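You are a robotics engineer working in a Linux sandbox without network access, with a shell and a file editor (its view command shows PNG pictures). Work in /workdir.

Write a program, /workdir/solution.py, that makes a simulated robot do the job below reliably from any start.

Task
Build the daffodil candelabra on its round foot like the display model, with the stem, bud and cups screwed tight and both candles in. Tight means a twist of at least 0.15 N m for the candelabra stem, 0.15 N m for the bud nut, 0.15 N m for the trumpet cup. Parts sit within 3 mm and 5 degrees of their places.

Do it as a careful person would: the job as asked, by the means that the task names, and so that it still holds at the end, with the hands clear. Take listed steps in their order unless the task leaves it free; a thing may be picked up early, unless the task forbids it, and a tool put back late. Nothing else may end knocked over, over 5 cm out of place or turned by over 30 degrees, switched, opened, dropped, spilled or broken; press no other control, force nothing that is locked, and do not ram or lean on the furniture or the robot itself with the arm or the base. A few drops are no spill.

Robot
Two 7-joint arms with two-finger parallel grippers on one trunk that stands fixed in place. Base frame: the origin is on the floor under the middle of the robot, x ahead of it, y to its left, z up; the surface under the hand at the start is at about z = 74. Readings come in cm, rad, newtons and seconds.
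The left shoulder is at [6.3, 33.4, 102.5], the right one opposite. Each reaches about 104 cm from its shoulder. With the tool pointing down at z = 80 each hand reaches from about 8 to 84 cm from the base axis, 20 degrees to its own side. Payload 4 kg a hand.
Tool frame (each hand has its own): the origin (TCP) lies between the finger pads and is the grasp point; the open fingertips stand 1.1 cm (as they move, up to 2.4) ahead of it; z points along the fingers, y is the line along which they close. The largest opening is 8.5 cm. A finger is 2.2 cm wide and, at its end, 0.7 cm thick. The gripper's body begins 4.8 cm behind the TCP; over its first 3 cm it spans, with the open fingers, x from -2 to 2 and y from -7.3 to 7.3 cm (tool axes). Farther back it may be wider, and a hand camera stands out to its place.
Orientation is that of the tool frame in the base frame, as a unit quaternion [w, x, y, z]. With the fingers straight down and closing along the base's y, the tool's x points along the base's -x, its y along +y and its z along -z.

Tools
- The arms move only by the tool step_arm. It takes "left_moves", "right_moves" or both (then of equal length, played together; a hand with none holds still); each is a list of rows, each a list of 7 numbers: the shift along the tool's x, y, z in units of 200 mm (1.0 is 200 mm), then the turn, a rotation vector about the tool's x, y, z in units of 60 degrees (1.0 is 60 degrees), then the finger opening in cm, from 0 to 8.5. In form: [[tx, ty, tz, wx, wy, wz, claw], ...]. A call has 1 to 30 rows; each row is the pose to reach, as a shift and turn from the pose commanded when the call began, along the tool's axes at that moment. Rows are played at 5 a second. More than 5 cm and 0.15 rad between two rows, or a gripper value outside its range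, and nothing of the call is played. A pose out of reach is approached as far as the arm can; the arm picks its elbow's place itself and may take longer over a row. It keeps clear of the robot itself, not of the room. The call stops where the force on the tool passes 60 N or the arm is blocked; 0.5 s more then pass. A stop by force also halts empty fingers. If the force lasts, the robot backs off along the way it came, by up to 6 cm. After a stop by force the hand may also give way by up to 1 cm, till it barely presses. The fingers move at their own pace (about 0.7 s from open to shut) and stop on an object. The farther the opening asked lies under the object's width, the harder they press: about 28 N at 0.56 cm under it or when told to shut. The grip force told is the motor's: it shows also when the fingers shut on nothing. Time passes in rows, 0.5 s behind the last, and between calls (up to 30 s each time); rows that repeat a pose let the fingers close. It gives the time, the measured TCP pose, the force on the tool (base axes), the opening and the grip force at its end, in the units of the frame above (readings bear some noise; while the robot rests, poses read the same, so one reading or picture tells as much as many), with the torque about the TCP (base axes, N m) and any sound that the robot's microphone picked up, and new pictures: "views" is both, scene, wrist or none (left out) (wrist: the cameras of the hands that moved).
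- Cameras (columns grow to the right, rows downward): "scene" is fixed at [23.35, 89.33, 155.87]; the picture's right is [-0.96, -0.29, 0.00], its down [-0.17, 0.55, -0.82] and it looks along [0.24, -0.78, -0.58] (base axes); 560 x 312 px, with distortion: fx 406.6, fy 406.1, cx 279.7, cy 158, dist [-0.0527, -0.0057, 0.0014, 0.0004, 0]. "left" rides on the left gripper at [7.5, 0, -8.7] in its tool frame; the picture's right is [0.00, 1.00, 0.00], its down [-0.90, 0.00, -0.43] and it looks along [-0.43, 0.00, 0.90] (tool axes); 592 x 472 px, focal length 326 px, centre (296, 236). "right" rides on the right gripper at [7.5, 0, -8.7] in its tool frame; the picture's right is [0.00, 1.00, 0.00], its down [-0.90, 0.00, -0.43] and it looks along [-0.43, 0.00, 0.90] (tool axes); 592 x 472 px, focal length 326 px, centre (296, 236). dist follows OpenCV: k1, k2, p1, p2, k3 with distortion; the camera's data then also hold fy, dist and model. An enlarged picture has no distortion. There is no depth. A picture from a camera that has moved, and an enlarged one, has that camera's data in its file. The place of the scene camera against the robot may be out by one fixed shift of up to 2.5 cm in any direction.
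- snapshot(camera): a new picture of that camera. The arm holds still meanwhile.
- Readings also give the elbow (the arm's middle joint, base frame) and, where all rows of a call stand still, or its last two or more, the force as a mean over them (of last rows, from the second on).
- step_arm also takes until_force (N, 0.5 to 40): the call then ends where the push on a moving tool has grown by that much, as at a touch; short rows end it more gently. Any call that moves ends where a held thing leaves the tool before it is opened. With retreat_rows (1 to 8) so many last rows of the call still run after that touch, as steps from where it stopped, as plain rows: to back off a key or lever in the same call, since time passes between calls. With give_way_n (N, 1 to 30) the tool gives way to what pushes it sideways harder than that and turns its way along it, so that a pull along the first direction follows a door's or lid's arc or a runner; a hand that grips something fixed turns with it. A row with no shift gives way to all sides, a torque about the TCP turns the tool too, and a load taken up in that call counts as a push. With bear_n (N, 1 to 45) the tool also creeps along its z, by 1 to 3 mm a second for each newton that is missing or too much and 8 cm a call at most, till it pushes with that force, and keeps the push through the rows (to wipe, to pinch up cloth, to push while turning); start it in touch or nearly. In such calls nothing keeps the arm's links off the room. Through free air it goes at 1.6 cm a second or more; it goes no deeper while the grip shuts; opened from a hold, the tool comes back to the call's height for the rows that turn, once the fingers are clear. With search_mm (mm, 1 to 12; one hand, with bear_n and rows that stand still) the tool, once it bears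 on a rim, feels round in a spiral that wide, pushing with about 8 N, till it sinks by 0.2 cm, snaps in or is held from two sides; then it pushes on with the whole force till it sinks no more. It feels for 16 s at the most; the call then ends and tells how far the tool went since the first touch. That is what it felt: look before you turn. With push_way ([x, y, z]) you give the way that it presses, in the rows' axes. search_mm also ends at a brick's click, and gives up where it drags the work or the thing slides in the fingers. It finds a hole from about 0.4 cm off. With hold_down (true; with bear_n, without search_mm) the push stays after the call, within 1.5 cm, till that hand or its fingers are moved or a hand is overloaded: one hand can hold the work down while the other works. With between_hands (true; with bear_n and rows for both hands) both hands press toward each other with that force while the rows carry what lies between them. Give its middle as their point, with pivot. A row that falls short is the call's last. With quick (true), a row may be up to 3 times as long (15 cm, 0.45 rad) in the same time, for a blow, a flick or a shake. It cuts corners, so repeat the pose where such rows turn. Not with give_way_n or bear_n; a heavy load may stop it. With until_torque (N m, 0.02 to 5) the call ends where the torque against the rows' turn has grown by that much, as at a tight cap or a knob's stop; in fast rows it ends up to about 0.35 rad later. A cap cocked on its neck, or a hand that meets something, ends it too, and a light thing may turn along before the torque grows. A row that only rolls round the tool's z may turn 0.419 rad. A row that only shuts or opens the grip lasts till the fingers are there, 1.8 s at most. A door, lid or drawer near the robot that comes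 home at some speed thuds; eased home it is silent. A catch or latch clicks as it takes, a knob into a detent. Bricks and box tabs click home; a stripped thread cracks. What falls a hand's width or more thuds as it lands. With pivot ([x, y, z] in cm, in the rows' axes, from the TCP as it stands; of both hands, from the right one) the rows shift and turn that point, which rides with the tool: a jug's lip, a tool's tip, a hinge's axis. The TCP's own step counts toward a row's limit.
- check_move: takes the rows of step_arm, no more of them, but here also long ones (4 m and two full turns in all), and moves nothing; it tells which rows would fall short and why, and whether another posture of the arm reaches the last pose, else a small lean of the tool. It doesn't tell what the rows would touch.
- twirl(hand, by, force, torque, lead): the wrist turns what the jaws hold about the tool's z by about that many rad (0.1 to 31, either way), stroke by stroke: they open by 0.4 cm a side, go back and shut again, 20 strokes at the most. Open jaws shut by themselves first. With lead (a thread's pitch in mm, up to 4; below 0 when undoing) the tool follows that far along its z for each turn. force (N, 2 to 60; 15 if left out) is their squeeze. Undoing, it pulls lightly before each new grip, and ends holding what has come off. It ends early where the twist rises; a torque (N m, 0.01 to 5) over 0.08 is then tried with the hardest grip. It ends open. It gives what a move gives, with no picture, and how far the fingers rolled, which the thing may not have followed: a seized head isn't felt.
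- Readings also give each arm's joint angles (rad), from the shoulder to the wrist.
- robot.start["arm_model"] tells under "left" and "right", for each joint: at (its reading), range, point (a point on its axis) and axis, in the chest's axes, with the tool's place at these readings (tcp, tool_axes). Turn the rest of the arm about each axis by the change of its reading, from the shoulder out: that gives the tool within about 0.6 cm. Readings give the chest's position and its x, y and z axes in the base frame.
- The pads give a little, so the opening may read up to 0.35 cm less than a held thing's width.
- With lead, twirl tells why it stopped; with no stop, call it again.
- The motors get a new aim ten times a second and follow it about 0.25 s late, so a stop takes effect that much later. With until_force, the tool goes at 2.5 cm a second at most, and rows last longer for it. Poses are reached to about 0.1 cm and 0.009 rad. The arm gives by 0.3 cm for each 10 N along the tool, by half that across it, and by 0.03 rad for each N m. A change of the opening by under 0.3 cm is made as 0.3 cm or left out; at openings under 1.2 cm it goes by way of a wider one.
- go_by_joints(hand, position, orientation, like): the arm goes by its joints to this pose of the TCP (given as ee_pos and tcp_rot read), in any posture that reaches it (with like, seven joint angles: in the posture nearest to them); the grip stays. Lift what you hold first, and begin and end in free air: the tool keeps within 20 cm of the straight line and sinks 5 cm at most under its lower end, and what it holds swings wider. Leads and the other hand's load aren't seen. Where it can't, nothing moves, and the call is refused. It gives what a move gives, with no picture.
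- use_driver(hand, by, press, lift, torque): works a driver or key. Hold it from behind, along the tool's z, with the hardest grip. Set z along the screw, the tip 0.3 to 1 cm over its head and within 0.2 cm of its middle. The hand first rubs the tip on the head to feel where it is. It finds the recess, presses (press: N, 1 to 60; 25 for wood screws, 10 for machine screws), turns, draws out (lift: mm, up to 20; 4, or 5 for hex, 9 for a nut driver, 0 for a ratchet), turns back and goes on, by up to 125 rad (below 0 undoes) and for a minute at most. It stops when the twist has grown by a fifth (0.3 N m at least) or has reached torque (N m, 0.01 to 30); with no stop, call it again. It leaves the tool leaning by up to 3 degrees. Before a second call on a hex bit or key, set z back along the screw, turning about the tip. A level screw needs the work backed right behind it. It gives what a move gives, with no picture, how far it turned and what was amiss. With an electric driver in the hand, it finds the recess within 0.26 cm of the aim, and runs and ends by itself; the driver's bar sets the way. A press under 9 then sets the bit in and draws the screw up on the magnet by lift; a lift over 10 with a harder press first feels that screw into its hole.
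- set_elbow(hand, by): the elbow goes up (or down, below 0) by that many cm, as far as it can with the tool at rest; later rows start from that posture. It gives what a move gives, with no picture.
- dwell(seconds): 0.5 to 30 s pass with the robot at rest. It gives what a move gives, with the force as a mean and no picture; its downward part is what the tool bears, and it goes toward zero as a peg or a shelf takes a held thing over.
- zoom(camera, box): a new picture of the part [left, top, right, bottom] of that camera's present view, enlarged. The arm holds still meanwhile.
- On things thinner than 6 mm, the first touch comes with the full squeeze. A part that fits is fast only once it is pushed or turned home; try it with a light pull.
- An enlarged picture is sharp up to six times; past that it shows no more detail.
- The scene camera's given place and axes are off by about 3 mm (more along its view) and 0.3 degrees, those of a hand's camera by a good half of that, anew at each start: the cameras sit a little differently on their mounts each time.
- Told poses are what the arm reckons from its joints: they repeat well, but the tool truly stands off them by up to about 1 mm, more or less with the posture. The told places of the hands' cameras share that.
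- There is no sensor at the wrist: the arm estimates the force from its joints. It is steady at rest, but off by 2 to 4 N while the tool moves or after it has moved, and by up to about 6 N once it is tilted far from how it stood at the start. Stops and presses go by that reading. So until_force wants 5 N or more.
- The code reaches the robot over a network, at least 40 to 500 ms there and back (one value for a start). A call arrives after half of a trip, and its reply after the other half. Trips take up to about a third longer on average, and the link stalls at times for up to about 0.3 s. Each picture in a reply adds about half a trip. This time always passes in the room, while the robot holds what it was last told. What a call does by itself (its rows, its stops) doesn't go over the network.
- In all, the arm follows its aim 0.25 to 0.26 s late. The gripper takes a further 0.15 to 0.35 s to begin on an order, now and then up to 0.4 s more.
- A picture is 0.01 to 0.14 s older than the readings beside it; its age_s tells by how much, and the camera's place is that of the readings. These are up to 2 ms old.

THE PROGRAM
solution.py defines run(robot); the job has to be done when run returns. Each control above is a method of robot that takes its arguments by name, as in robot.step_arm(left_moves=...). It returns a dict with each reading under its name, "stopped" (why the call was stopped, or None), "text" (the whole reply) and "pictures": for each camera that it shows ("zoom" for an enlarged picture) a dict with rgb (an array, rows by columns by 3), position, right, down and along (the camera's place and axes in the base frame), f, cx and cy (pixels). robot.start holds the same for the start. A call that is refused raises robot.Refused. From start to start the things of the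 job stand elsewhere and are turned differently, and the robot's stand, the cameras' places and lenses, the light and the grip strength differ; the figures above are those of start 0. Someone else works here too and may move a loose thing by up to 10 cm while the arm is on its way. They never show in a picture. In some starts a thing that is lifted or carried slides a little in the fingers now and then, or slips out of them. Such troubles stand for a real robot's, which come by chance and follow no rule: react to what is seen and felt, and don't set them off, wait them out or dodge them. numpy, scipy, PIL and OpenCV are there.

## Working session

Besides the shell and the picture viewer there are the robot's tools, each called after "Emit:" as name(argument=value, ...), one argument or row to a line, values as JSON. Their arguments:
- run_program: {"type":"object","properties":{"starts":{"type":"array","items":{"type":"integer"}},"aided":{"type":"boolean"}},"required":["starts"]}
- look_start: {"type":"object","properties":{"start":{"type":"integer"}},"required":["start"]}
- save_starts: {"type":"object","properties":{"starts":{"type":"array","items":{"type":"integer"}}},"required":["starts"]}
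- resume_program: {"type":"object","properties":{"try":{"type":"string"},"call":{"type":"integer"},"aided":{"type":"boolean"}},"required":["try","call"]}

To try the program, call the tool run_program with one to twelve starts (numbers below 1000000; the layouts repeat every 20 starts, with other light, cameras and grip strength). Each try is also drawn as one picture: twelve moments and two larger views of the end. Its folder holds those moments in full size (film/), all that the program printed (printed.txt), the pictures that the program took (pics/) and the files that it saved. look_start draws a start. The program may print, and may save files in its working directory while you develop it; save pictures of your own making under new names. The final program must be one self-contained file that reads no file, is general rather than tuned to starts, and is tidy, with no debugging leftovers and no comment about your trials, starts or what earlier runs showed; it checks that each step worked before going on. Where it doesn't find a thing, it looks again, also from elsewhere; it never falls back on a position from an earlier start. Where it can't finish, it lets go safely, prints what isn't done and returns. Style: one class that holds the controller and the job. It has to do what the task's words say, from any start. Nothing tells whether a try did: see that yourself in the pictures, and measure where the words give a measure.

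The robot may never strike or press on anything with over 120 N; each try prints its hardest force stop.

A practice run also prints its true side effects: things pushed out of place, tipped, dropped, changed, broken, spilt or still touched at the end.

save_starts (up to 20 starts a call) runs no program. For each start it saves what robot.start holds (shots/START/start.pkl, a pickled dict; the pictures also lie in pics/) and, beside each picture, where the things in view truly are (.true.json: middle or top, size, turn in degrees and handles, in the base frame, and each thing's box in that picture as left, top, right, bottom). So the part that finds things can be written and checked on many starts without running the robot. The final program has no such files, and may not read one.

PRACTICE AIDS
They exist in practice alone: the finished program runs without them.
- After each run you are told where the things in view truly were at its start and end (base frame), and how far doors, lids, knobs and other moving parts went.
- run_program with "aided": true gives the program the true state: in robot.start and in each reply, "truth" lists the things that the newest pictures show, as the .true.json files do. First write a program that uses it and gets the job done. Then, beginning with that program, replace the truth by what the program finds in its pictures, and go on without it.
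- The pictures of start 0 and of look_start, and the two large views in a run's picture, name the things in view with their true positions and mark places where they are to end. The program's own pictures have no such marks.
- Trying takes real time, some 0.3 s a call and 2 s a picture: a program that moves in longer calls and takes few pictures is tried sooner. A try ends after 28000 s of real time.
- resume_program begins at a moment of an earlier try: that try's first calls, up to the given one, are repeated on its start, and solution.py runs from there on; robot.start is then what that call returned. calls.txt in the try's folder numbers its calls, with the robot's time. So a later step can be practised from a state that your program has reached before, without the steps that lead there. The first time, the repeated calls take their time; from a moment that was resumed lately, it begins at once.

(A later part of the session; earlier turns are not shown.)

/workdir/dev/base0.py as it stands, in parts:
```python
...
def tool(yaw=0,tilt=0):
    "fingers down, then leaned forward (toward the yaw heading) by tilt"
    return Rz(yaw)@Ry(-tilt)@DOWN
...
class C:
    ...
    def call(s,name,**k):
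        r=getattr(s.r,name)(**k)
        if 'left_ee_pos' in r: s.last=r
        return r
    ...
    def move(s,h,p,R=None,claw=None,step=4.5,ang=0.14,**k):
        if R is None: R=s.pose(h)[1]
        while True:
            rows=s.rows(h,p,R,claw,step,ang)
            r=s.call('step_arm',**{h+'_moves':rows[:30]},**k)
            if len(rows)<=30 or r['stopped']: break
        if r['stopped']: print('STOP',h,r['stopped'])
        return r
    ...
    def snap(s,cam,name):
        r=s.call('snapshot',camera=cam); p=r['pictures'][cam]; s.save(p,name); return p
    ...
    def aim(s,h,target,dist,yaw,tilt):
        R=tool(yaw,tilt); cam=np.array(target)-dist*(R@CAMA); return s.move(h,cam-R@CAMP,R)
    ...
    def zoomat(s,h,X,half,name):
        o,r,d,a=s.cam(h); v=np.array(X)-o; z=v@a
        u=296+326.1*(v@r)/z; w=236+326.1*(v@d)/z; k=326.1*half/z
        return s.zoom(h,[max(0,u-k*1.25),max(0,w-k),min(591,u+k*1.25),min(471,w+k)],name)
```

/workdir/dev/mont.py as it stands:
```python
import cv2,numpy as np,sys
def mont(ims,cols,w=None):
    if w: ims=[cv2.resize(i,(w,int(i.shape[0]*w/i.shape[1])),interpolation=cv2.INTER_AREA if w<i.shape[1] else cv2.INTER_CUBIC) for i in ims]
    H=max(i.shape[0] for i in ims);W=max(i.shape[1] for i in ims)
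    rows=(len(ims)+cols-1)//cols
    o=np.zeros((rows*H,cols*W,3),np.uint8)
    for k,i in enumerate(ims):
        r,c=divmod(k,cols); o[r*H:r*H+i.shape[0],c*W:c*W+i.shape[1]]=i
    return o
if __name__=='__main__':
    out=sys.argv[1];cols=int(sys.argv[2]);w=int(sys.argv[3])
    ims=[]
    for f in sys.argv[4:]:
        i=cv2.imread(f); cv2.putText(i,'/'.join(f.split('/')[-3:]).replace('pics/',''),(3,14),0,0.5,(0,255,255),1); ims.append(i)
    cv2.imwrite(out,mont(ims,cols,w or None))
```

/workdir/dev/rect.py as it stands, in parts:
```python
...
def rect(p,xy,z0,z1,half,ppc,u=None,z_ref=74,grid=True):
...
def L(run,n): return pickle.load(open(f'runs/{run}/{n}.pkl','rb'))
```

View /workdir/view/a.png

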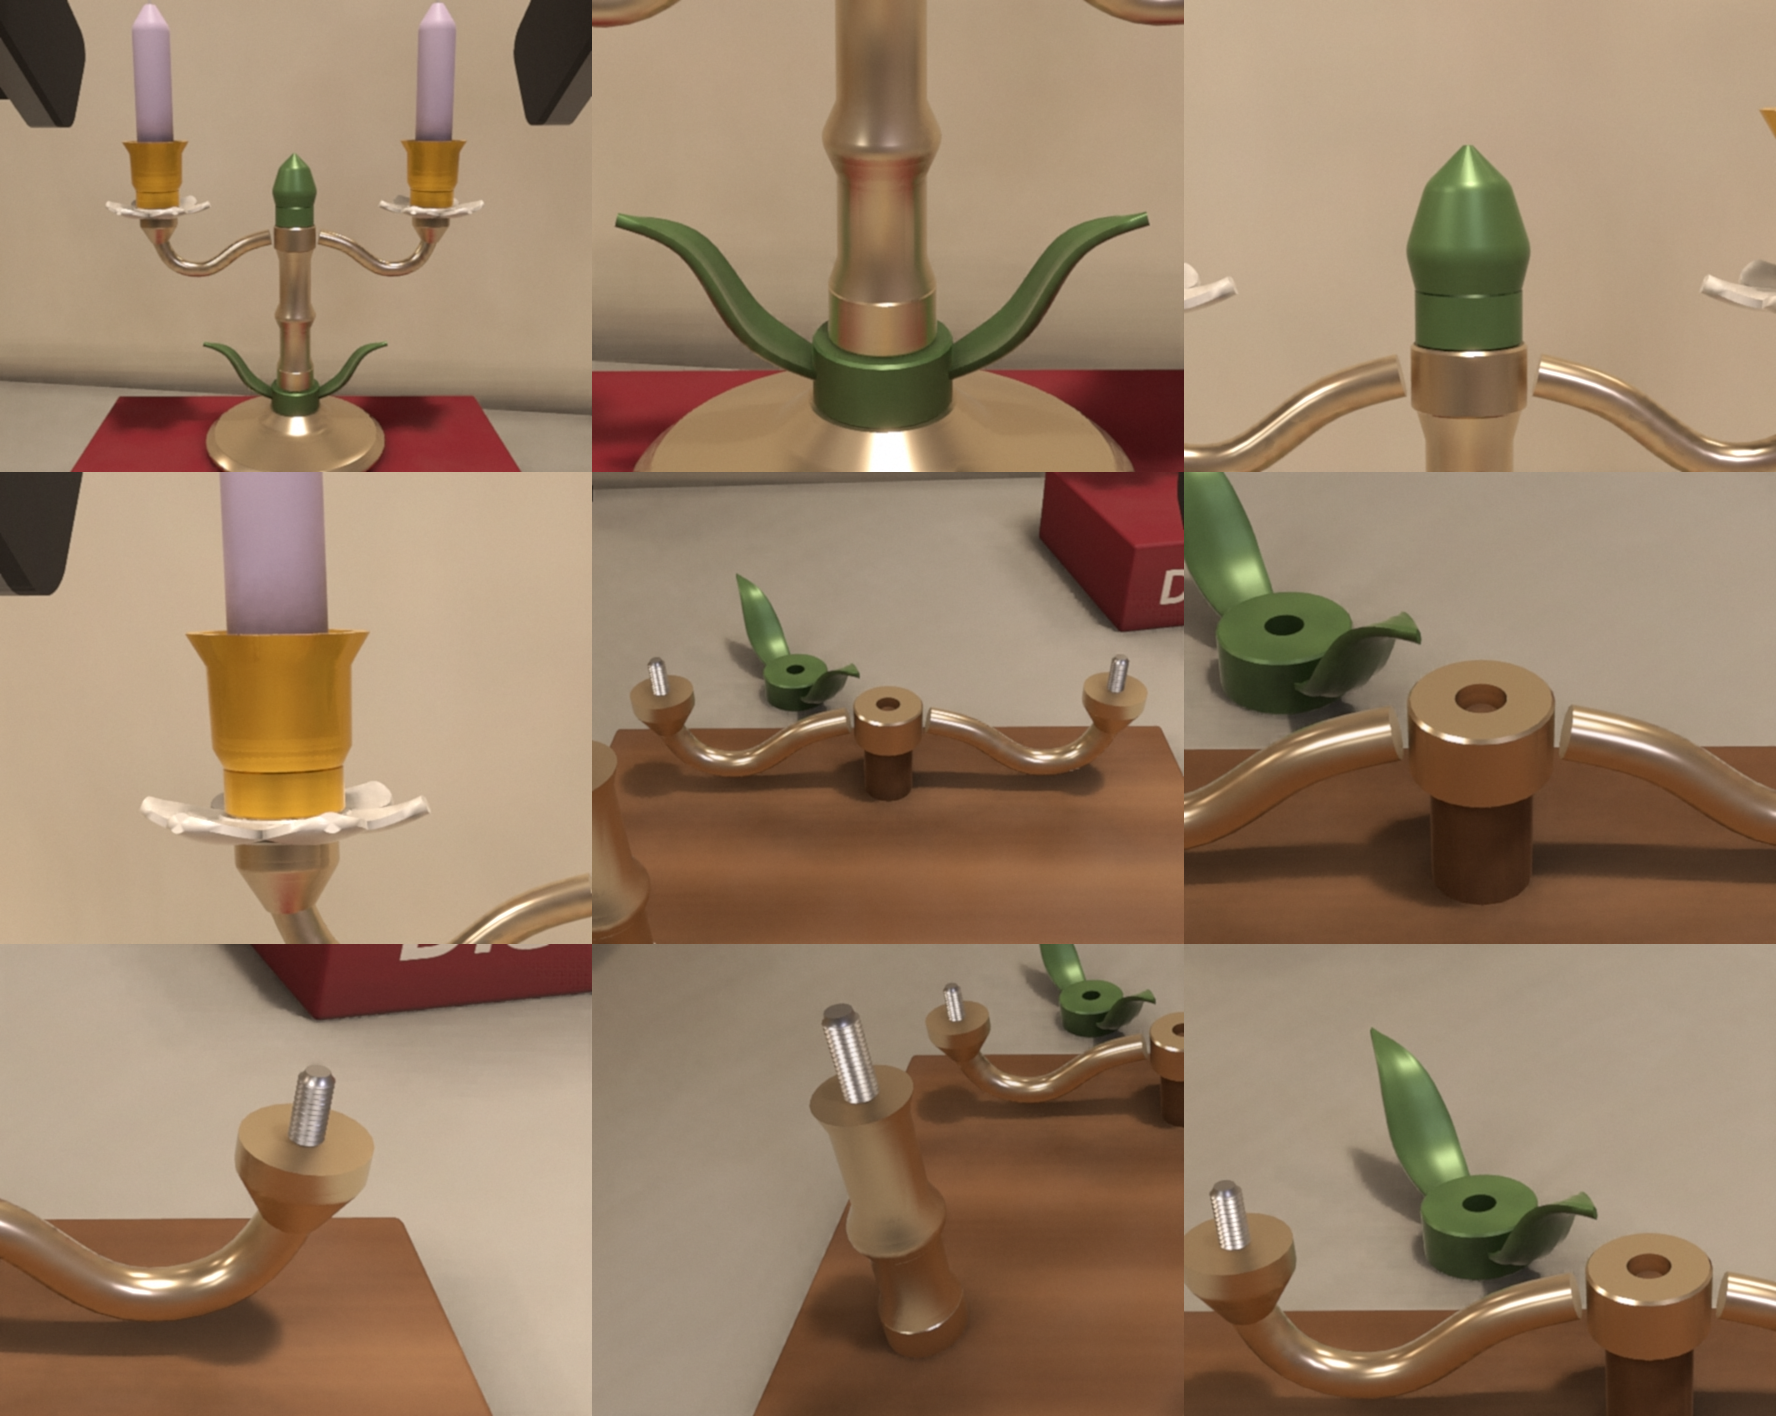

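View /workdir/view/b.png

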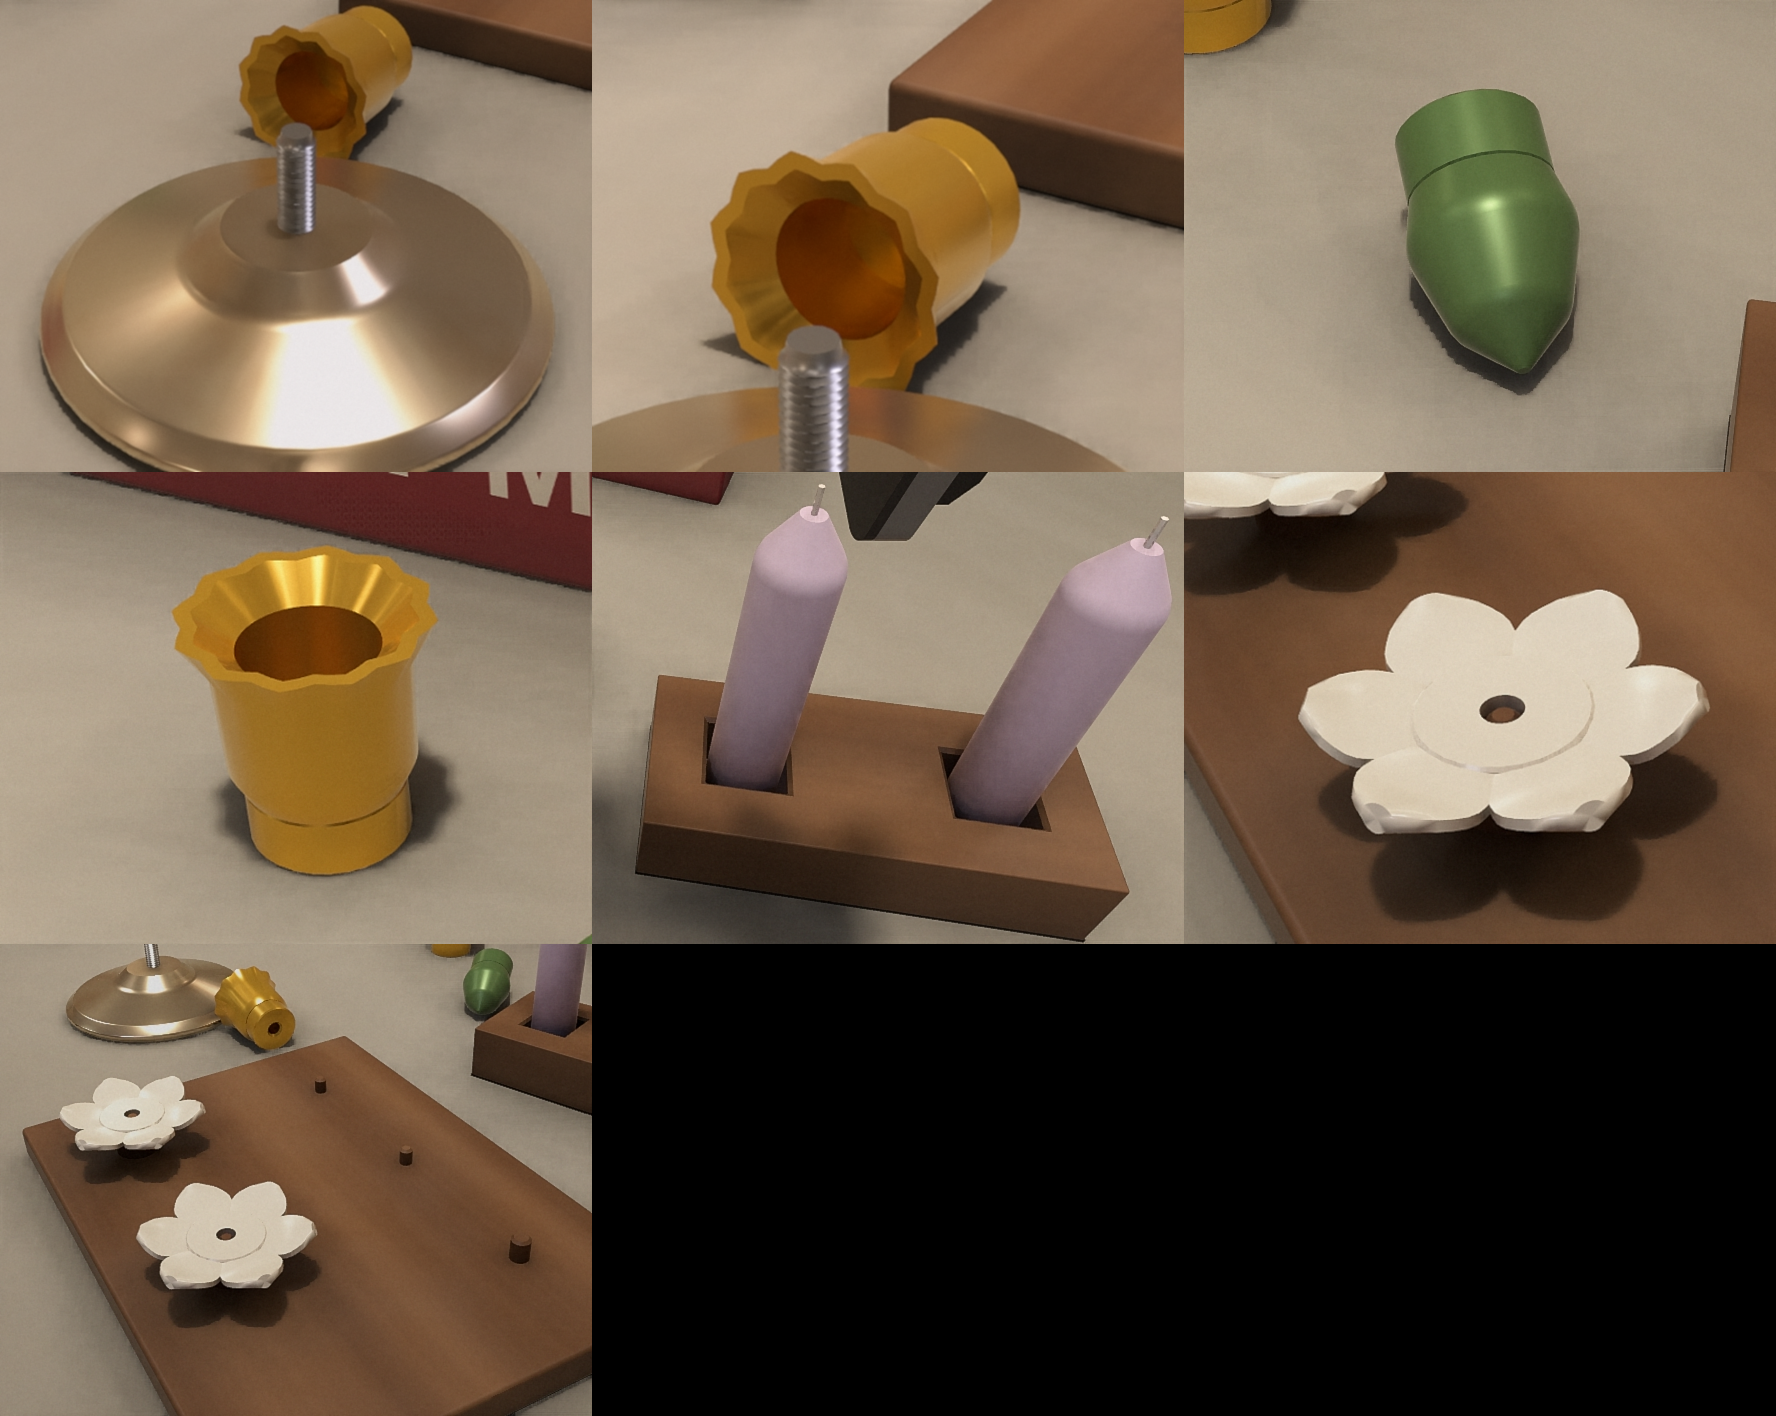

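```bash
cd /workdir; python3 - <<'E'
import sys; sys.path.insert(0,'dev')
from rect import *
R='003_start10'
u=np.array([np.cos(np.radians(-82)),np.sin(np.radians(-82)),0])
a=rect(L(R,'model_low'),(82.8,1.7),79,90,6,70,u,79)
b=rect(L(R,'model_mid'),(82.8,1.7),89,100,6,70,u,79)
c=rect(L(R,'model_cup'),(82.8-8*u[0],1.7-8*u[1]),89,100,6,70,u,79)
d=rect(L(R,'model'),(82.8,1.7),79,107,15,27.5,u,79)
cv2.imwrite('view/a.png',mont([a,b,c,d],2))
E
```

```text
(no output)
```

View /workdir/view/a.png

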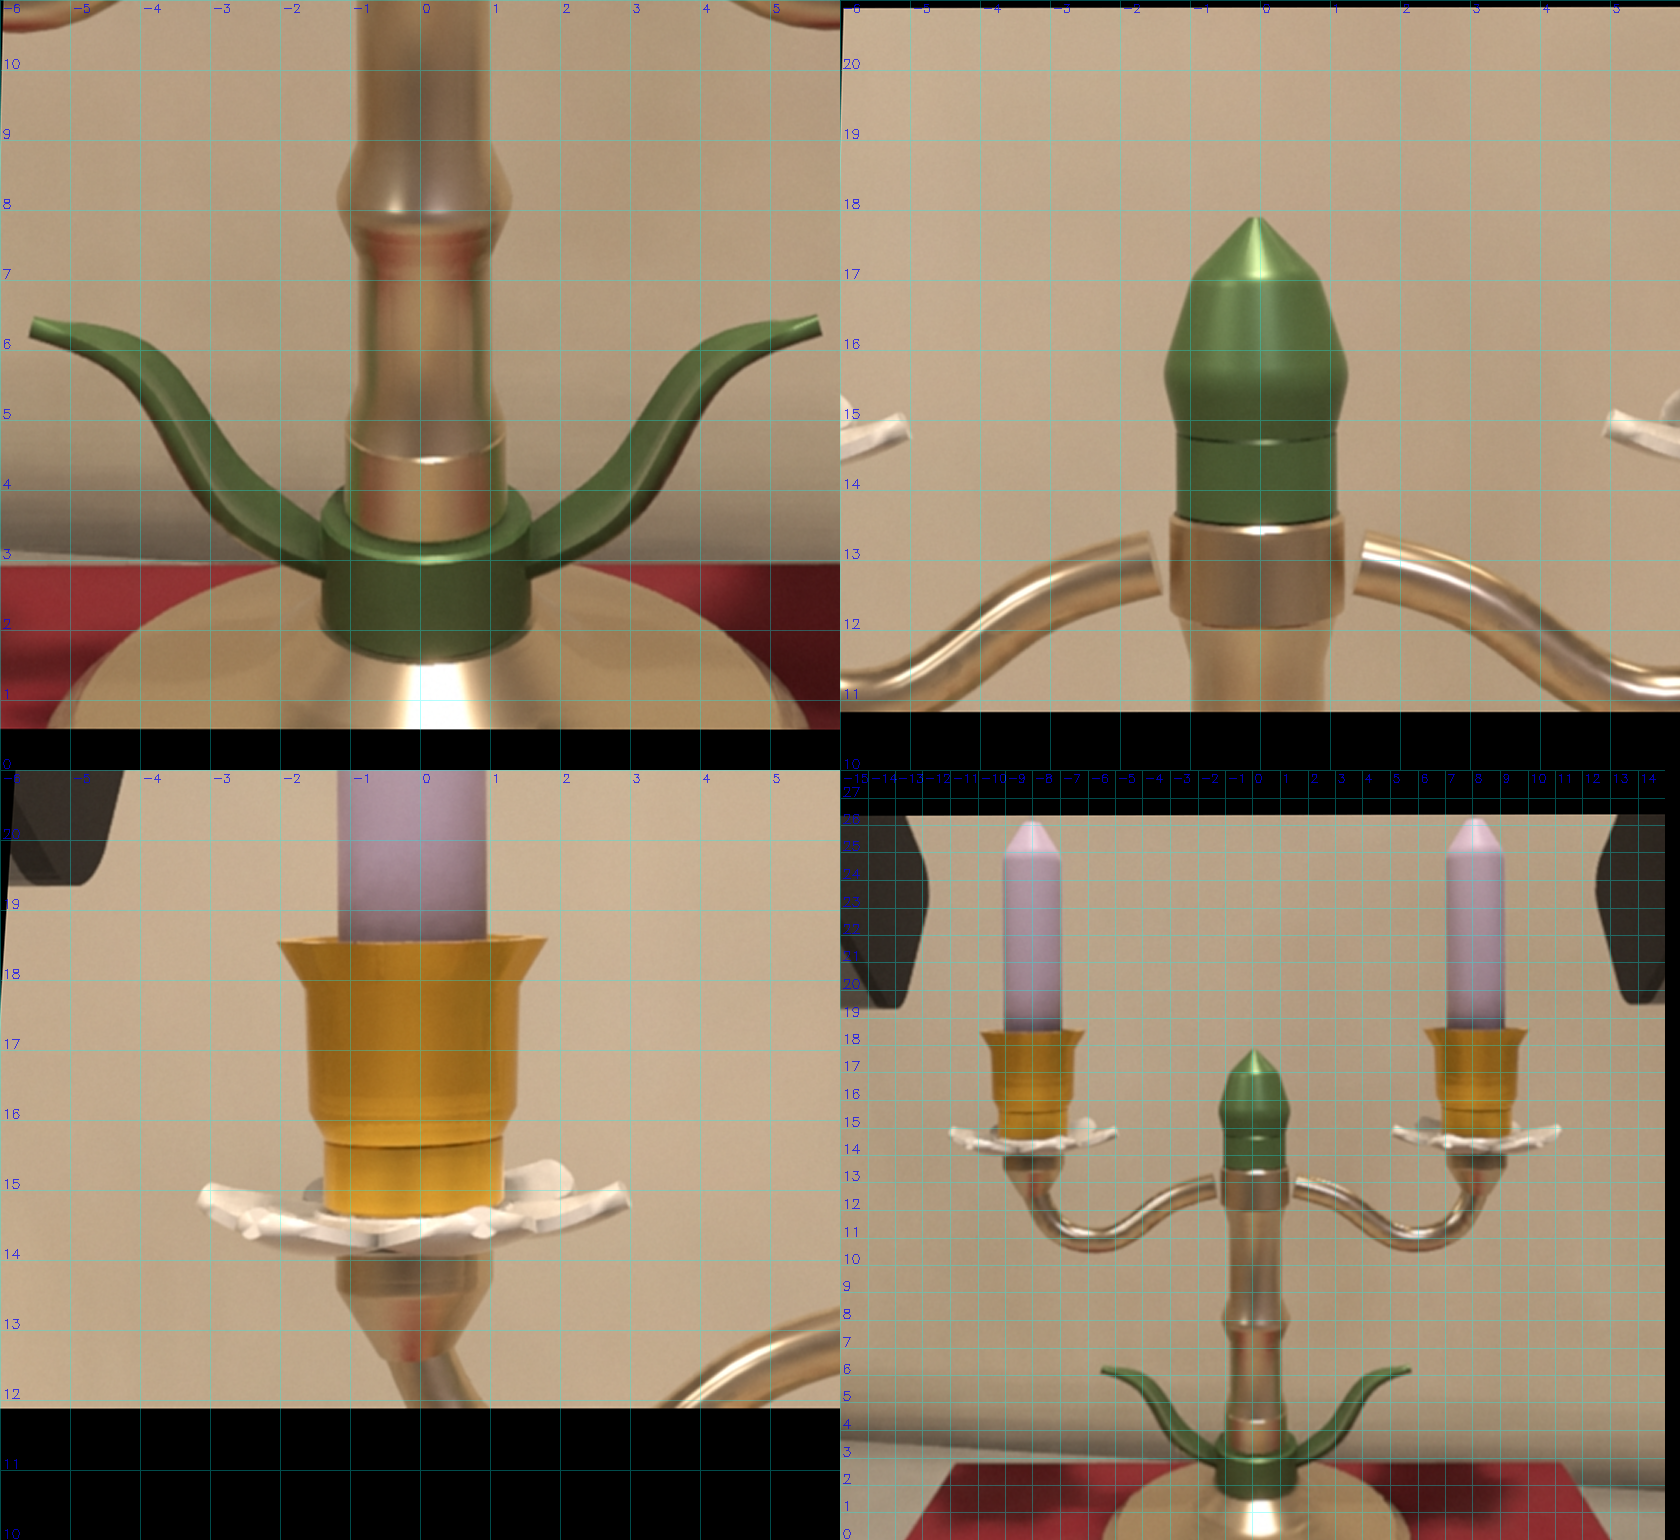

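```bash
cd /workdir; cat >> dev/base0.py <<'E'
    def th(s,name,k=0,r=None):
        r=r or s.r.start
        return [t for t in r['truth'] if t['name']==name][k]
    def st(s,h,tag=''):
        r=s.last; print(tag,'t',r['t'],'p',r[h+'_ee_pos'],'F',r[h+'_force'],'T',r[h+'_torque'],'w',r[h+'_gripper_width'],'g',r[h+'_grasp_force'],'j7',r[h+'_joint angles'][6],r['stopped'] or '')
    def grip(s,h,w):
        s.claw[h]=w; return s.call('step_arm',**{h+'_moves':[[0,0,0,0,0,0,w]]})
    def show(s,*names):
        for t in s.last.get('truth',[]):
            if t['name'] in names: print('   TRUE',t['name'],t['centre'],t['yaw'],t['tilt'],t['foot_top_z'])
    def extra(s):
        print('   >>',' | '.join(l for l in s.last['text'].split('\n') if not l.startswith(('left_','right_','chest','t:','truth'))))
E
cat > dev/e1.py <<'E'
def run(robot):
    c=C(robot); h='left'
    F=np.array(c.th('candelabra foot')['centre']); F[2]=74
    col=c.th('leaf collar'); P=np.array(col['centre'])
    c.aim('right',F+[0,0,7],26,80,40)
    yaw=col['yaw']+0  # tool x along leaves
    c.move(h,[P[0],P[1],90],tool(yaw),claw=5); c.st(h,'above')
    c.move(h,[P[0],P[1],76.6],tool(yaw),step=2); c.st(h,'down')
    c.grip(h,0); c.st(h,'grip'); c.extra()
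    c.move(h,[P[0],P[1],88],tool(yaw),step=2); c.st(h,'up')
    c.move(h,F+[0,0,12],tool(-80)); c.st(h,'over')
    c.move(h,F+[0,0,4.7+2.6+.4],tool(-80),step=2); c.st(h,'over')
    c.snap(h,'l1'); c.show('leaf collar','candelabra foot')
    c.zoomat('right',F+[0,0,5],4,'r1')
    c.move(h,F+[0,0,2.2+2.6-.1],tool(-80),step=.15,until_force=6); c.st(h,'in'); c.extra()
    c.zoomat('right',F+[0,0,5],4,'r2'); c.show('leaf collar','candelabra foot')
    c.grip(h,5); c.move(h,F+[0,0,22],tool(-80))
    S=np.array(c.th('candelabra stem')['centre'])
    c.move(h,[S[0],S[1],96],tool(0),claw=4.5); 
    c.move(h,[S[0],S[1],84.2],tool(0),step=2); c.st(h,'down')
    c.grip(h,0); c.st(h,'grip')
    c.move(h,[S[0],S[1],96],tool(0),step=2); c.st(h,'up')
    c.move(h,F+[0,0,22],tool(0)); c.st(h,'over')
    c.move(h,F+[0,0,4.7+8.8+.4],tool(0),step=2); c.st(h,'over')
    c.snap(h,'l2'); c.show('leaf collar','candelabra foot','candelabra stem')
    c.zoomat('right',F+[0,0,5],4,'r3')
    c.move(h,F+[0,0,3.7+8.8-.1],tool(0),step=.08,until_force=6); c.st(h,'in'); c.extra()
    c.zoomat('right',F+[0,0,5],4,'r4'); c.show('leaf collar','candelabra foot','candelabra stem')
    for k in range(5):
        c.call('twirl',hand=h,by=12,force=15,torque=0.25,lead=1.0); c.st(h,'twirl'); c.extra()
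        c.zoomat('right',F+[0,0,5],4,f't{k}'); c.show('leaf collar','candelabra foot','candelabra stem')
E
cat dev/base0.py dev/e1.py > solution.py
```

```text
(no output)
```

Emit:
run_program(
  starts=[3],
  aided=true,
)

```text
start 3: the program ran to its end; ended at 355 s after 33 calls; force stops 0; side effects: none; picture: runs/004_start3/film.png
truly, at the start (base frame, cm): candelabra foot middle [45.0, 2.3, 76.3], turned -6.0 degrees; leaf collar middle [32.1, 11.8, 76.1], turned -74.0 degrees; candelabra arm middle [46.8, 25.3, 78.6], turned -88.0 degrees; petal ring middle [35.2, -14.4, 77.0], turned -89.0 degrees; lilac candle middle [54.7, -17.8, 79.8], turned -85.0 degrees; petal ring middle [35.3, -23.9, 77.0], turned -89.0 degrees; lilac candle middle [55.3, -24.4, 79.8], turned -85.0 degrees; candelabra stem middle [37.1, 32.5, 80.8], turned -88.0 degrees; bud nut middle [54.9, -35.1, 75.2], turned 55.0 degrees; trumpet cup middle [54.4, -9.8, 75.9], turned 166.0 degrees; trumpet cup middle [27.8, -28.4, 75.9], turned -60.0 degrees; parts board middle [39.8, -21.4, 75.5], turned -89.0 degrees; candle block middle [55.0, -21.1, 75.3], turned -85.0 degrees; finished display model middle [70.7, -5.5, 92.1], turned -110.0 degrees; parts board middle [42.3, 25.2, 76.4], turned -88.0 degrees; display riser middle [70.7, -5.5, 76.5], turned -110.0 degrees
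truly, at the end (base frame, cm): candelabra foot middle [44.8, 2.1, 76.3], turned -101.0 degrees; leaf collar middle [33.1, 12.2, 76.1], turned -73.0 degrees; candelabra arm middle [46.8, 25.3, 78.6], turned -88.0 degrees; petal ring middle [35.2, -14.4, 77.0], turned -89.0 degrees; lilac candle middle [54.7, -17.8, 79.8], turned -85.0 degrees; lilac candle middle [55.3, -24.4, 79.8], turned -85.0 degrees; candelabra stem middle [44.8, 2.1, 83.2], turned 176.0 degrees; bud nut middle [54.9, -35.1, 75.2], turned 55.0 degrees; trumpet cup middle [54.4, -9.8, 75.9], turned 166.0 degrees; parts board middle [39.8, -21.4, 75.5], turned -89.0 degrees; candle block middle [55.0, -21.1, 75.3], turned -85.0 degrees; parts board middle [42.3, 25.2, 76.4], turned -88.0 degrees; finished display model middle [70.7, -5.5, 92.1], turned -110.0 degrees; display riser middle [70.7, -5.5, 76.5], turned -110.0 degrees
 0 [79.2, 90.0]
STOP left stopped in row 18 (left hand): the force on the tool changed by as much as was asked; the commanded pose now lies on the row's line, as far along as the tool got
in t 36.7 p [44.89, 2.23, 86.94] F [-2.7, -0.7, -0.6] T [0.3, -0.09, 0.14] w 2.24 g 38.8 j7 1.728 stopped in row 18 (left hand): the force on the tool changed by as much as was asked; the commanded pose now lies on the row's line, as far along as the tool got
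   >> left joints allow a turn about the tool's z of: [1.571, -6.283] | stopped in row 18 (left hand): the force on the tool changed by as much as was asked; the commanded pose now lies on the row's line, as far along as the tool got
   TRUE candelabra foot [45.0, 2.3, 76.4] -6.0 0 [74.0, 78.7]
   TRUE leaf collar [33.1, 12.2, 76.1] -73.0 0 [74.0, 78.2]
   TRUE candelabra stem [45.0, 2.3, 83.6] -88.0 0 [78.2, 89.0]
twirl t 94.5 p [45.15, 2.29, 86.83] F [0.3, -1.3, -0.9] T [0.27, -0.11, 0.17] w 3.4 g 0.0 j7 1.435 
   >> fingers rolled: 12.008 | strokes: 5
   TRUE candelabra foot [45.1, 2.3, 76.3] -6.0 0 [74.0, 78.7]
   TRUE leaf collar [33.1, 12.2, 76.1] -73.0 0 [74.0, 78.2]
   TRUE candelabra stem [45.1, 2.3, 83.3] -55.0 0 [77.9, 88.7]
twirl t 163.6 p [45.04, 2.35, 86.98] F [1.3, -2.1, -1.2] T [0.3, 0.17, 0.0] w 3.4 g 0.0 j7 1.717 
   >> fingers rolled: 9.704 | strokes: 7
   TRUE candelabra foot [44.9, 2.3, 76.3] 122.0 0 [74.0, 78.7]
   TRUE leaf collar [33.1, 12.2, 76.1] -73.0 0 [74.0, 78.2]
   TRUE candelabra stem [44.9, 2.3, 83.2] 39.0 0 [77.8, 88.6]
twirl t 226.4 p [45.06, 2.39, 86.98] F [0.4, -1.9, -1.1] T [0.29, -0.04, 0.1] w 3.44 g 0.1 j7 1.248 
   >> fingers rolled: 12.008 | strokes: 5
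   TRUE candelabra foot [45.0, 2.3, 76.3] 167.0 0 [74.0, 78.7]
   TRUE leaf collar [33.1, 12.2, 76.1] -73.0 0 [74.0, 78.2]
   TRUE candelabra stem [45.0, 2.3, 83.2] 85.0 0 [77.8, 88.6]
twirl t 295.0 p [44.88, 2.4, 87.09] F [1.1, -1.2, -1.5] T [0.12, 0.19, -0.02] w 3.4 g 0.0 j7 1.162 
   >> fingers rolled: 6.161 | strokes: 8
   TRUE candelabra foot [44.9, 2.4, 76.3] 90.0 0 [74.0, 78.7]
   TRUE leaf collar [33.1, 12.2, 76.1] -73.0 0 [74.0, 78.2]
   TRUE candelabra stem [44.9, 2.4, 83.2] 8.0 0 [77.8, 88.6]
twirl t 355.2 p [44.66, 2.25, 87.27] F [-1.0, -1.3, -0.7] T [0.28, -0.24, 0.14] w 3.32 g 0.0 j7 2.93 
   >> fingers rolled: 8.395 | strokes: 8
   TRUE candelabra foot [44.8, 2.1, 76.3] -101.0 0 [74.0, 78.7]
   TRUE leaf collar [33.1, 12.2, 76.1] -73.0 0 [74.0, 78.2]
   TRUE candelabra stem [44.8, 2.1, 83.2] 176.0 0 [77.8, 88.6]
```

```bash
cd /workdir; head -30 runs/004_start3/printed.txt | cut -c1-250; python3 - <<'E'
import sys; sys.path.insert(0,'dev')
from rect import *
R='004_start3'
ims=[L(R,n)['rgb'][::-1,::-1,::-1].copy() for n in 'l1 l2 r3 r4 t0 t4'.split()]
cv2.imwrite('view/a.png',mont(ims,3))
E
```

```text
above t 5.6 p [32.15, 11.82, 89.97] F [1.6, -0.5, 0.2] T [0.02, 0.22, 0.0] w 5.04 g 0.1 j7 3.054 
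down t 7.6 p [32.33, 11.85, 77.25] F [2.7, 1.3, 16.5] T [0.49, -0.55, 0.21] w 5.2 g 4.8 j7 2.635 
grip t 9.8 p [32.12, 11.45, 77.72] F [1.0, -0.7, 30.3] T [0.23, 0.32, 0.06] w 0.0 g 28.5 j7 2.658 
   >> left joints allow a turn about the tool's z of: [0.524, -6.283]
STOP left stopped in row 3 (left hand): the held thing left the tool; the commanded pose is now the measured one
up t 10.8 p [32.07, 11.86, 80.98] F [0.8, -1.1, -2.4] T [0.18, 0.07, -0.07] w 0.0 g 31.9 j7 2.759 stopped in row 3 (left hand): the held thing left the tool; the commanded pose is now the measured one
over t 12.3 p [45.01, 2.27, 86.02] F [-0.3, 0.3, -0.2] T [-0.11, -0.03, 0.0] w 0.0 g 31.5 j7 3.065 
over t 13.5 p [44.98, 2.3, 81.67] F [0.2, -1.5, -0.1] T [0.11, 0.08, 0.15] w 0.0 g 31.3 j7 3.025 
   TRUE candelabra foot [45.0, 2.3, 76.3] -6.0 0 [74.0, 78.7]
   TRUE leaf collar [33.1, 12.2, 76.1] -73.0 0 [74.0, 78.2]
STOP left stopped in row 8 (left hand): the force on the tool changed by as much as was asked; the commanded pose now lies on the row's line, as far along as the tool got
in t 16.1 p [44.98, 2.28, 81.04] F [-0.2, -0.9, -0.1] T [0.01, 0.0, 0.2] w 0.0 g 30.8 j7 3.018 stopped in row 8 (left hand): the force on the tool changed by as much as was asked; the commanded pose now lies on the row's line, as far along as the too
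   >> left joints allow a turn about the tool's z of: [0.0, -6.283] | stopped in row 8 (left hand): the force on the tool changed by as much as was asked; the commanded pose now lies on the row's line, as far along as the tool got
   TRUE candelabra foot [45.0, 2.3, 76.3] -6.0 0 [74.0, 78.7]
   TRUE leaf collar [33.1, 12.2, 76.1] -73.0 0 [74.0, 78.2]
down t 23.5 p [37.0, 32.45, 84.17] F [0.7, -2.0, -1.1] T [0.37, -0.03, 0.15] w 4.48 g 0.1 j7 1.943 
grip t 25.4 p [37.03, 32.48, 84.2] F [1.2, -0.5, 0.3] T [0.09, -0.02, 0.1] w 2.24 g 39.0 j7 1.937 
up t 27.2 p [37.12, 32.53, 96.0] F [-1.1, -1.4, -3.6] T [0.18, -0.2, -0.05] w 2.24 g 38.5 j7 2.143 
over t 29.9 p [44.99, 2.33, 96.03] F [-0.4, -0.5, -2.2] T [0.02, -0.07, 0.0] w 2.24 g 39.0 j7 1.819 
over t 32.3 p [45.0, 2.21, 87.98] F [0.5, -1.0, -2.1] T [0.23, -0.06, 0.06] w 2.24 g 39.2 j7 1.738 
   TRUE candelabra foot [45.0, 2.3, 76.3] -6.0 0 [74.0, 78.7]
   TRUE leaf collar [33.1, 12.2, 76.1] -73.0 0 [74.0, 78.2]
   TRUE candelabra stem [45.1, 2.2, 84.6] -88.0 0 [79.2, 90.0]
STOP left stopped in row 18 (left hand): the force on the tool changed by as much as was asked; the commanded pose now lies on the row's line, as far along as the tool got
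in t 36.7 p [44.89, 2.23, 86.94] F [-2.7, -0.7, -0.6] T [0.3, -0.09, 0.14] w 2.24 g 38.8 j7 1.728 stopped in row 18 (left hand): the force on the tool changed by as much as was asked; the commanded pose now lies on the row's line, as far along as the
   >> left joints allow a turn about the tool's z of: [1.571, -6.283] | stopped in row 18 (left hand): the force on the tool changed by as much as was asked; the commanded pose now lies on the row's line, as far along as the tool got
   TRUE candelabra foot [45.0, 2.3, 76.4] -6.0 0 [74.0, 78.7]
   TRUE leaf collar [33.1, 12.2, 76.1] -73.0 0 [74.0, 78.2]
   TRUE candelabra stem [45.0, 2.3, 83.6] -88.0 0 [78.2, 89.0]
twirl t 94.5 p [45.15, 2.29, 86.83] F [0.3, -1.3, -0.9] T [0.27, -0.11, 0.17] w 3.4 g 0.0 j7 1.435 
```

View /workdir/view/a.png

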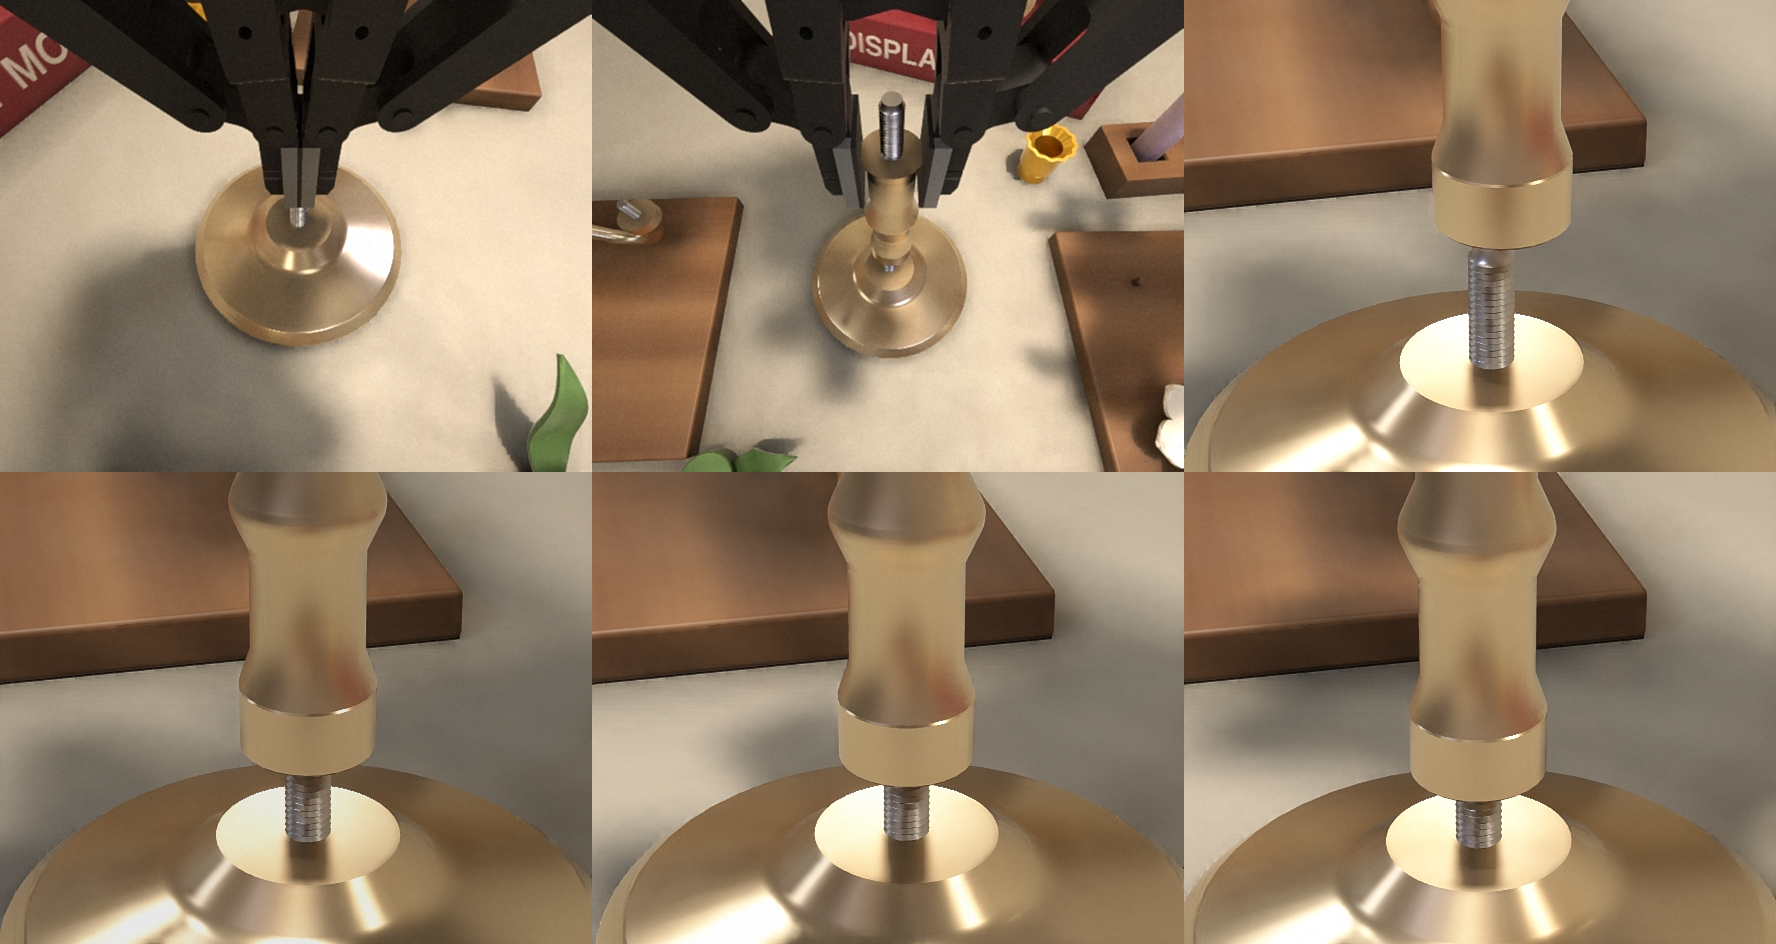

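```bash
cd /workdir; sed -n 18,26p runs/004_start3/calls.txt; cat > dev/e1.py <<'E'
def run(robot):
    c=C(robot); h='left'
    def tr():
        c.call('snapshot',camera='right'); c.show('candelabra foot','candelabra stem')
    def roll(a,claw,dz=0,rate=0.4,**k):
        n=int(np.ceil(abs(a)/rate))
        r=c.call('step_arm',**{h+'_moves':[[0,0,dz*i/n/20,0,0,a*i/n/(np.pi/3),claw] for i in range(1,n+1)]},**k); c.st(h,f'roll {a:.2f} {k}'); return r
    j7=lambda: c.last[h+'_joint angles'][6]
    c.st(h,'start')
    for k in range(3):
        c.grip(h,3.2); roll(-2.8-j7(),3.2); c.grip(h,0); c.st(h,'grip')
        roll(5.6,0,dz=0.11); tr()
    c.grip(h,3.2); roll(-2.8-j7(),3.2); c.grip(h,0)
    for k in range(3):
        roll(1.5,0,rate=0.1,bear_n=25,until_torque=0.25); c.extra(); tr()
E
cat dev/base0.py dev/e1.py > solution.py
```

```text
18 29.9 s step_arm
19 32.3 s step_arm
20 32.4 s snapshot
21 32.5 s zoom
22 36.7 s step_arm
23 36.8 s zoom
24 94.5 s twirl
25 94.7 s zoom
26 163.6 s twirl
```

Emit:
resume_program(
  try="004_start3",
  call=22,
  aided=true,
)

```text
start 3: the program ran to its end; ended at 93 s after 24 calls; force stops 0; side effects: cand stem is still touched; picture: runs/005_start3/film.png
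truly, at the start (base frame, cm): candelabra foot middle [45.0, 2.3, 76.3], turned -6.0 degrees; leaf collar middle [32.1, 11.8, 76.1], turned -74.0 degrees; candelabra arm middle [46.8, 25.3, 78.6], turned -88.0 degrees; petal ring middle [35.2, -14.4, 77.0], turned -89.0 degrees; lilac candle middle [54.7, -17.8, 79.8], turned -85.0 degrees; petal ring middle [35.3, -23.9, 77.0], turned -89.0 degrees; lilac candle middle [55.3, -24.4, 79.8], turned -85.0 degrees; candelabra stem middle [37.1, 32.5, 80.8], turned -88.0 degrees; bud nut middle [54.9, -35.1, 75.2], turned 55.0 degrees; trumpet cup middle [54.4, -9.8, 75.9], turned 166.0 degrees; trumpet cup middle [27.8, -28.4, 75.9], turned -60.0 degrees; parts board middle [39.8, -21.4, 75.5], turned -89.0 degrees; candle block middle [55.0, -21.1, 75.3], turned -85.0 degrees; finished display model middle [70.7, -5.5, 92.1], turned -110.0 degrees; parts board middle [42.3, 25.2, 76.4], turned -88.0 degrees; display riser middle [70.7, -5.5, 76.5], turned -110.0 degrees
truly, at the end (base frame, cm): candelabra foot middle [45.5, 2.3, 76.3], turned -57.0 degrees; leaf collar middle [33.1, 12.2, 76.1], turned -73.0 degrees; candelabra arm middle [46.8, 25.3, 78.6], turned -88.0 degrees; petal ring middle [35.2, -14.4, 77.0], turned -89.0 degrees; lilac candle middle [54.7, -17.8, 79.8], turned -85.0 degrees; petal ring middle [35.3, -23.9, 77.0], turned -89.0 degrees; lilac candle middle [55.3, -24.4, 79.8], turned -85.0 degrees; candelabra stem middle [45.5, 2.3, 83.2], turned -139.0 degrees; bud nut middle [54.9, -35.1, 75.2], turned 55.0 degrees; trumpet cup middle [54.4, -9.8, 75.9], turned 166.0 degrees; trumpet cup middle [27.8, -28.4, 75.9], turned -60.0 degrees; parts board middle [39.8, -21.4, 75.5], turned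 -89.0 degrees; candle block middle [55.0, -21.1, 75.3], turned -85.0 degrees; parts board middle [42.3, 25.2, 76.4], turned -88.0 degrees; finished display model middle [70.7, -5.5, 92.1], turned -110.0 degrees; display riser middle [70.7, -5.5, 76.5], turned -110.0 degrees
24, 0.11] w 2.24 g 38.4 j7 -1.312 
roll 5.60 {} t 48.1 p [45.07, 2.43, 86.81] F [-1.1, 1.7, -2.1] T [0.04, -0.13, 0.04] w 2.24 g 39.3 j7 2.639 
   TRUE candelabra foot [45.1, 2.5, 76.4] -8.0 0 [74.0, 78.7]
   TRUE candelabra stem [45.1, 2.5, 83.5] -49.0 0 [78.1, 88.9]
roll -5.45 {} t 54.7 p [44.98, 2.23, 86.81] F [1.1, -0.6, -0.8] T [0.17, 0.16, 0.11] w 3.2 g 0.2 j7 -1.14 
grip t 56.0 p [45.03, 2.29, 86.81] F [1.5, -0.5, -0.4] T [0.16, -0.02, 0.1] w 2.24 g 38.3 j7 -1.136 
roll 5.60 {} t 60.9 p [45.05, 2.4, 86.68] F [-3.1, 0.5, -0.9] T [0.22, -0.09, 0.26] w 2.24 g 39.0 j7 2.794 
   TRUE candelabra foot [45.0, 2.7, 76.4] -23.0 0 [74.0, 78.7]
   TRUE candelabra stem [45.0, 2.7, 83.4] -10.0 0 [78.0, 88.8]
roll -5.59 {} t 67.2 p [44.98, 2.3, 86.77] F [0.1, -1.3, -0.5] T [0.16, 0.06, 0.05] w 3.2 g 0.0 j7 -1.121 
grip t 68.5 p [44.89, 2.34, 86.7] F [-1.7, -0.9, -0.4] T [0.33, 0.15, 0.02] w 2.24 g 38.5 j7 -1.121 
roll 5.60 {} t 73.5 p [45.03, 2.37, 86.63] F [-2.2, 0.9, -1.5] T [0.01, -0.05, 0.09] w 2.24 g 38.7 j7 2.793 
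   TRUE candelabra foot [44.9, 2.8, 76.4] -54.0 0 [74.0, 78.7]
   TRUE candelabra stem [44.9, 2.8, 83.3] 30.0 0 [77.9, 88.7]
roll -5.60 {} t 80.1 p [44.95, 2.25, 86.56] F [0.9, -1.0, -0.1] T [0.1, 0.13, 0.06] w 3.2 g 0.1 j7 -1.166 
roll 1.50 {'bear_n': 25, 'until_torque': 0.25} t 86.0 p [45.01, 2.66, 85.26] F [-8.3, 9.4, 23.7] T [-0.11, -0.37, 0.04] w 2.28 g 37.7 j7 0.122 
   >> left joints allow a turn about the tool's z of: [4.363, -3.665]
   TRUE candelabra foot [45.3, 2.5, 76.4] -55.0 0 [74.0, 78.7]
   TRUE candelabra stem [45.3, 2.5, 83.2] -37.0 0 [77.8, 88.6]
roll 1.50 {'bear_n': 25, 'until_torque': 0.25} t 91.0 p [45.55, 2.69, 85.07] F [-1.3, 9.0, 24.6] T [-0.02, -0.11, 0.24] w 2.24 g 38.0 j7 1.337 
   >> left joints allow a turn about the tool's z of: [2.793, -5.061]
   TRUE candelabra foot [45.5, 2.4, 76.3] -57.0 0 [74.0, 78.7]
   TRUE candelabra stem [45.5, 2.4, 83.2] -124.0 0 [77.8, 88.6]
roll 1.50 {'bear_n': 25, 'until_torque': 0.25} t 93.3 p [45.57, 2.39, 84.88] F [-0.1, -0.2, 0.3] T [0.18, 0.12, 0.14] w 2.2 g 38.8 j7 1.758 stopped in row 6 (left hand): the torque grew by the amount asked; the commanded pose is now the measured one
   >> left joints allow a turn about the tool's z of: [2.269, -5.585] | stopped in row 6 (left hand): the torque grew by the amount asked; the commanded pose is now the measured one
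   TRUE candelabra foot [45.5, 2.3, 76.3] -57.0 0 [74.0, 78.7]
   TRUE candelabra stem [45.5, 2.3, 83.2] -139.0 0 [77.8, 88.6]
```

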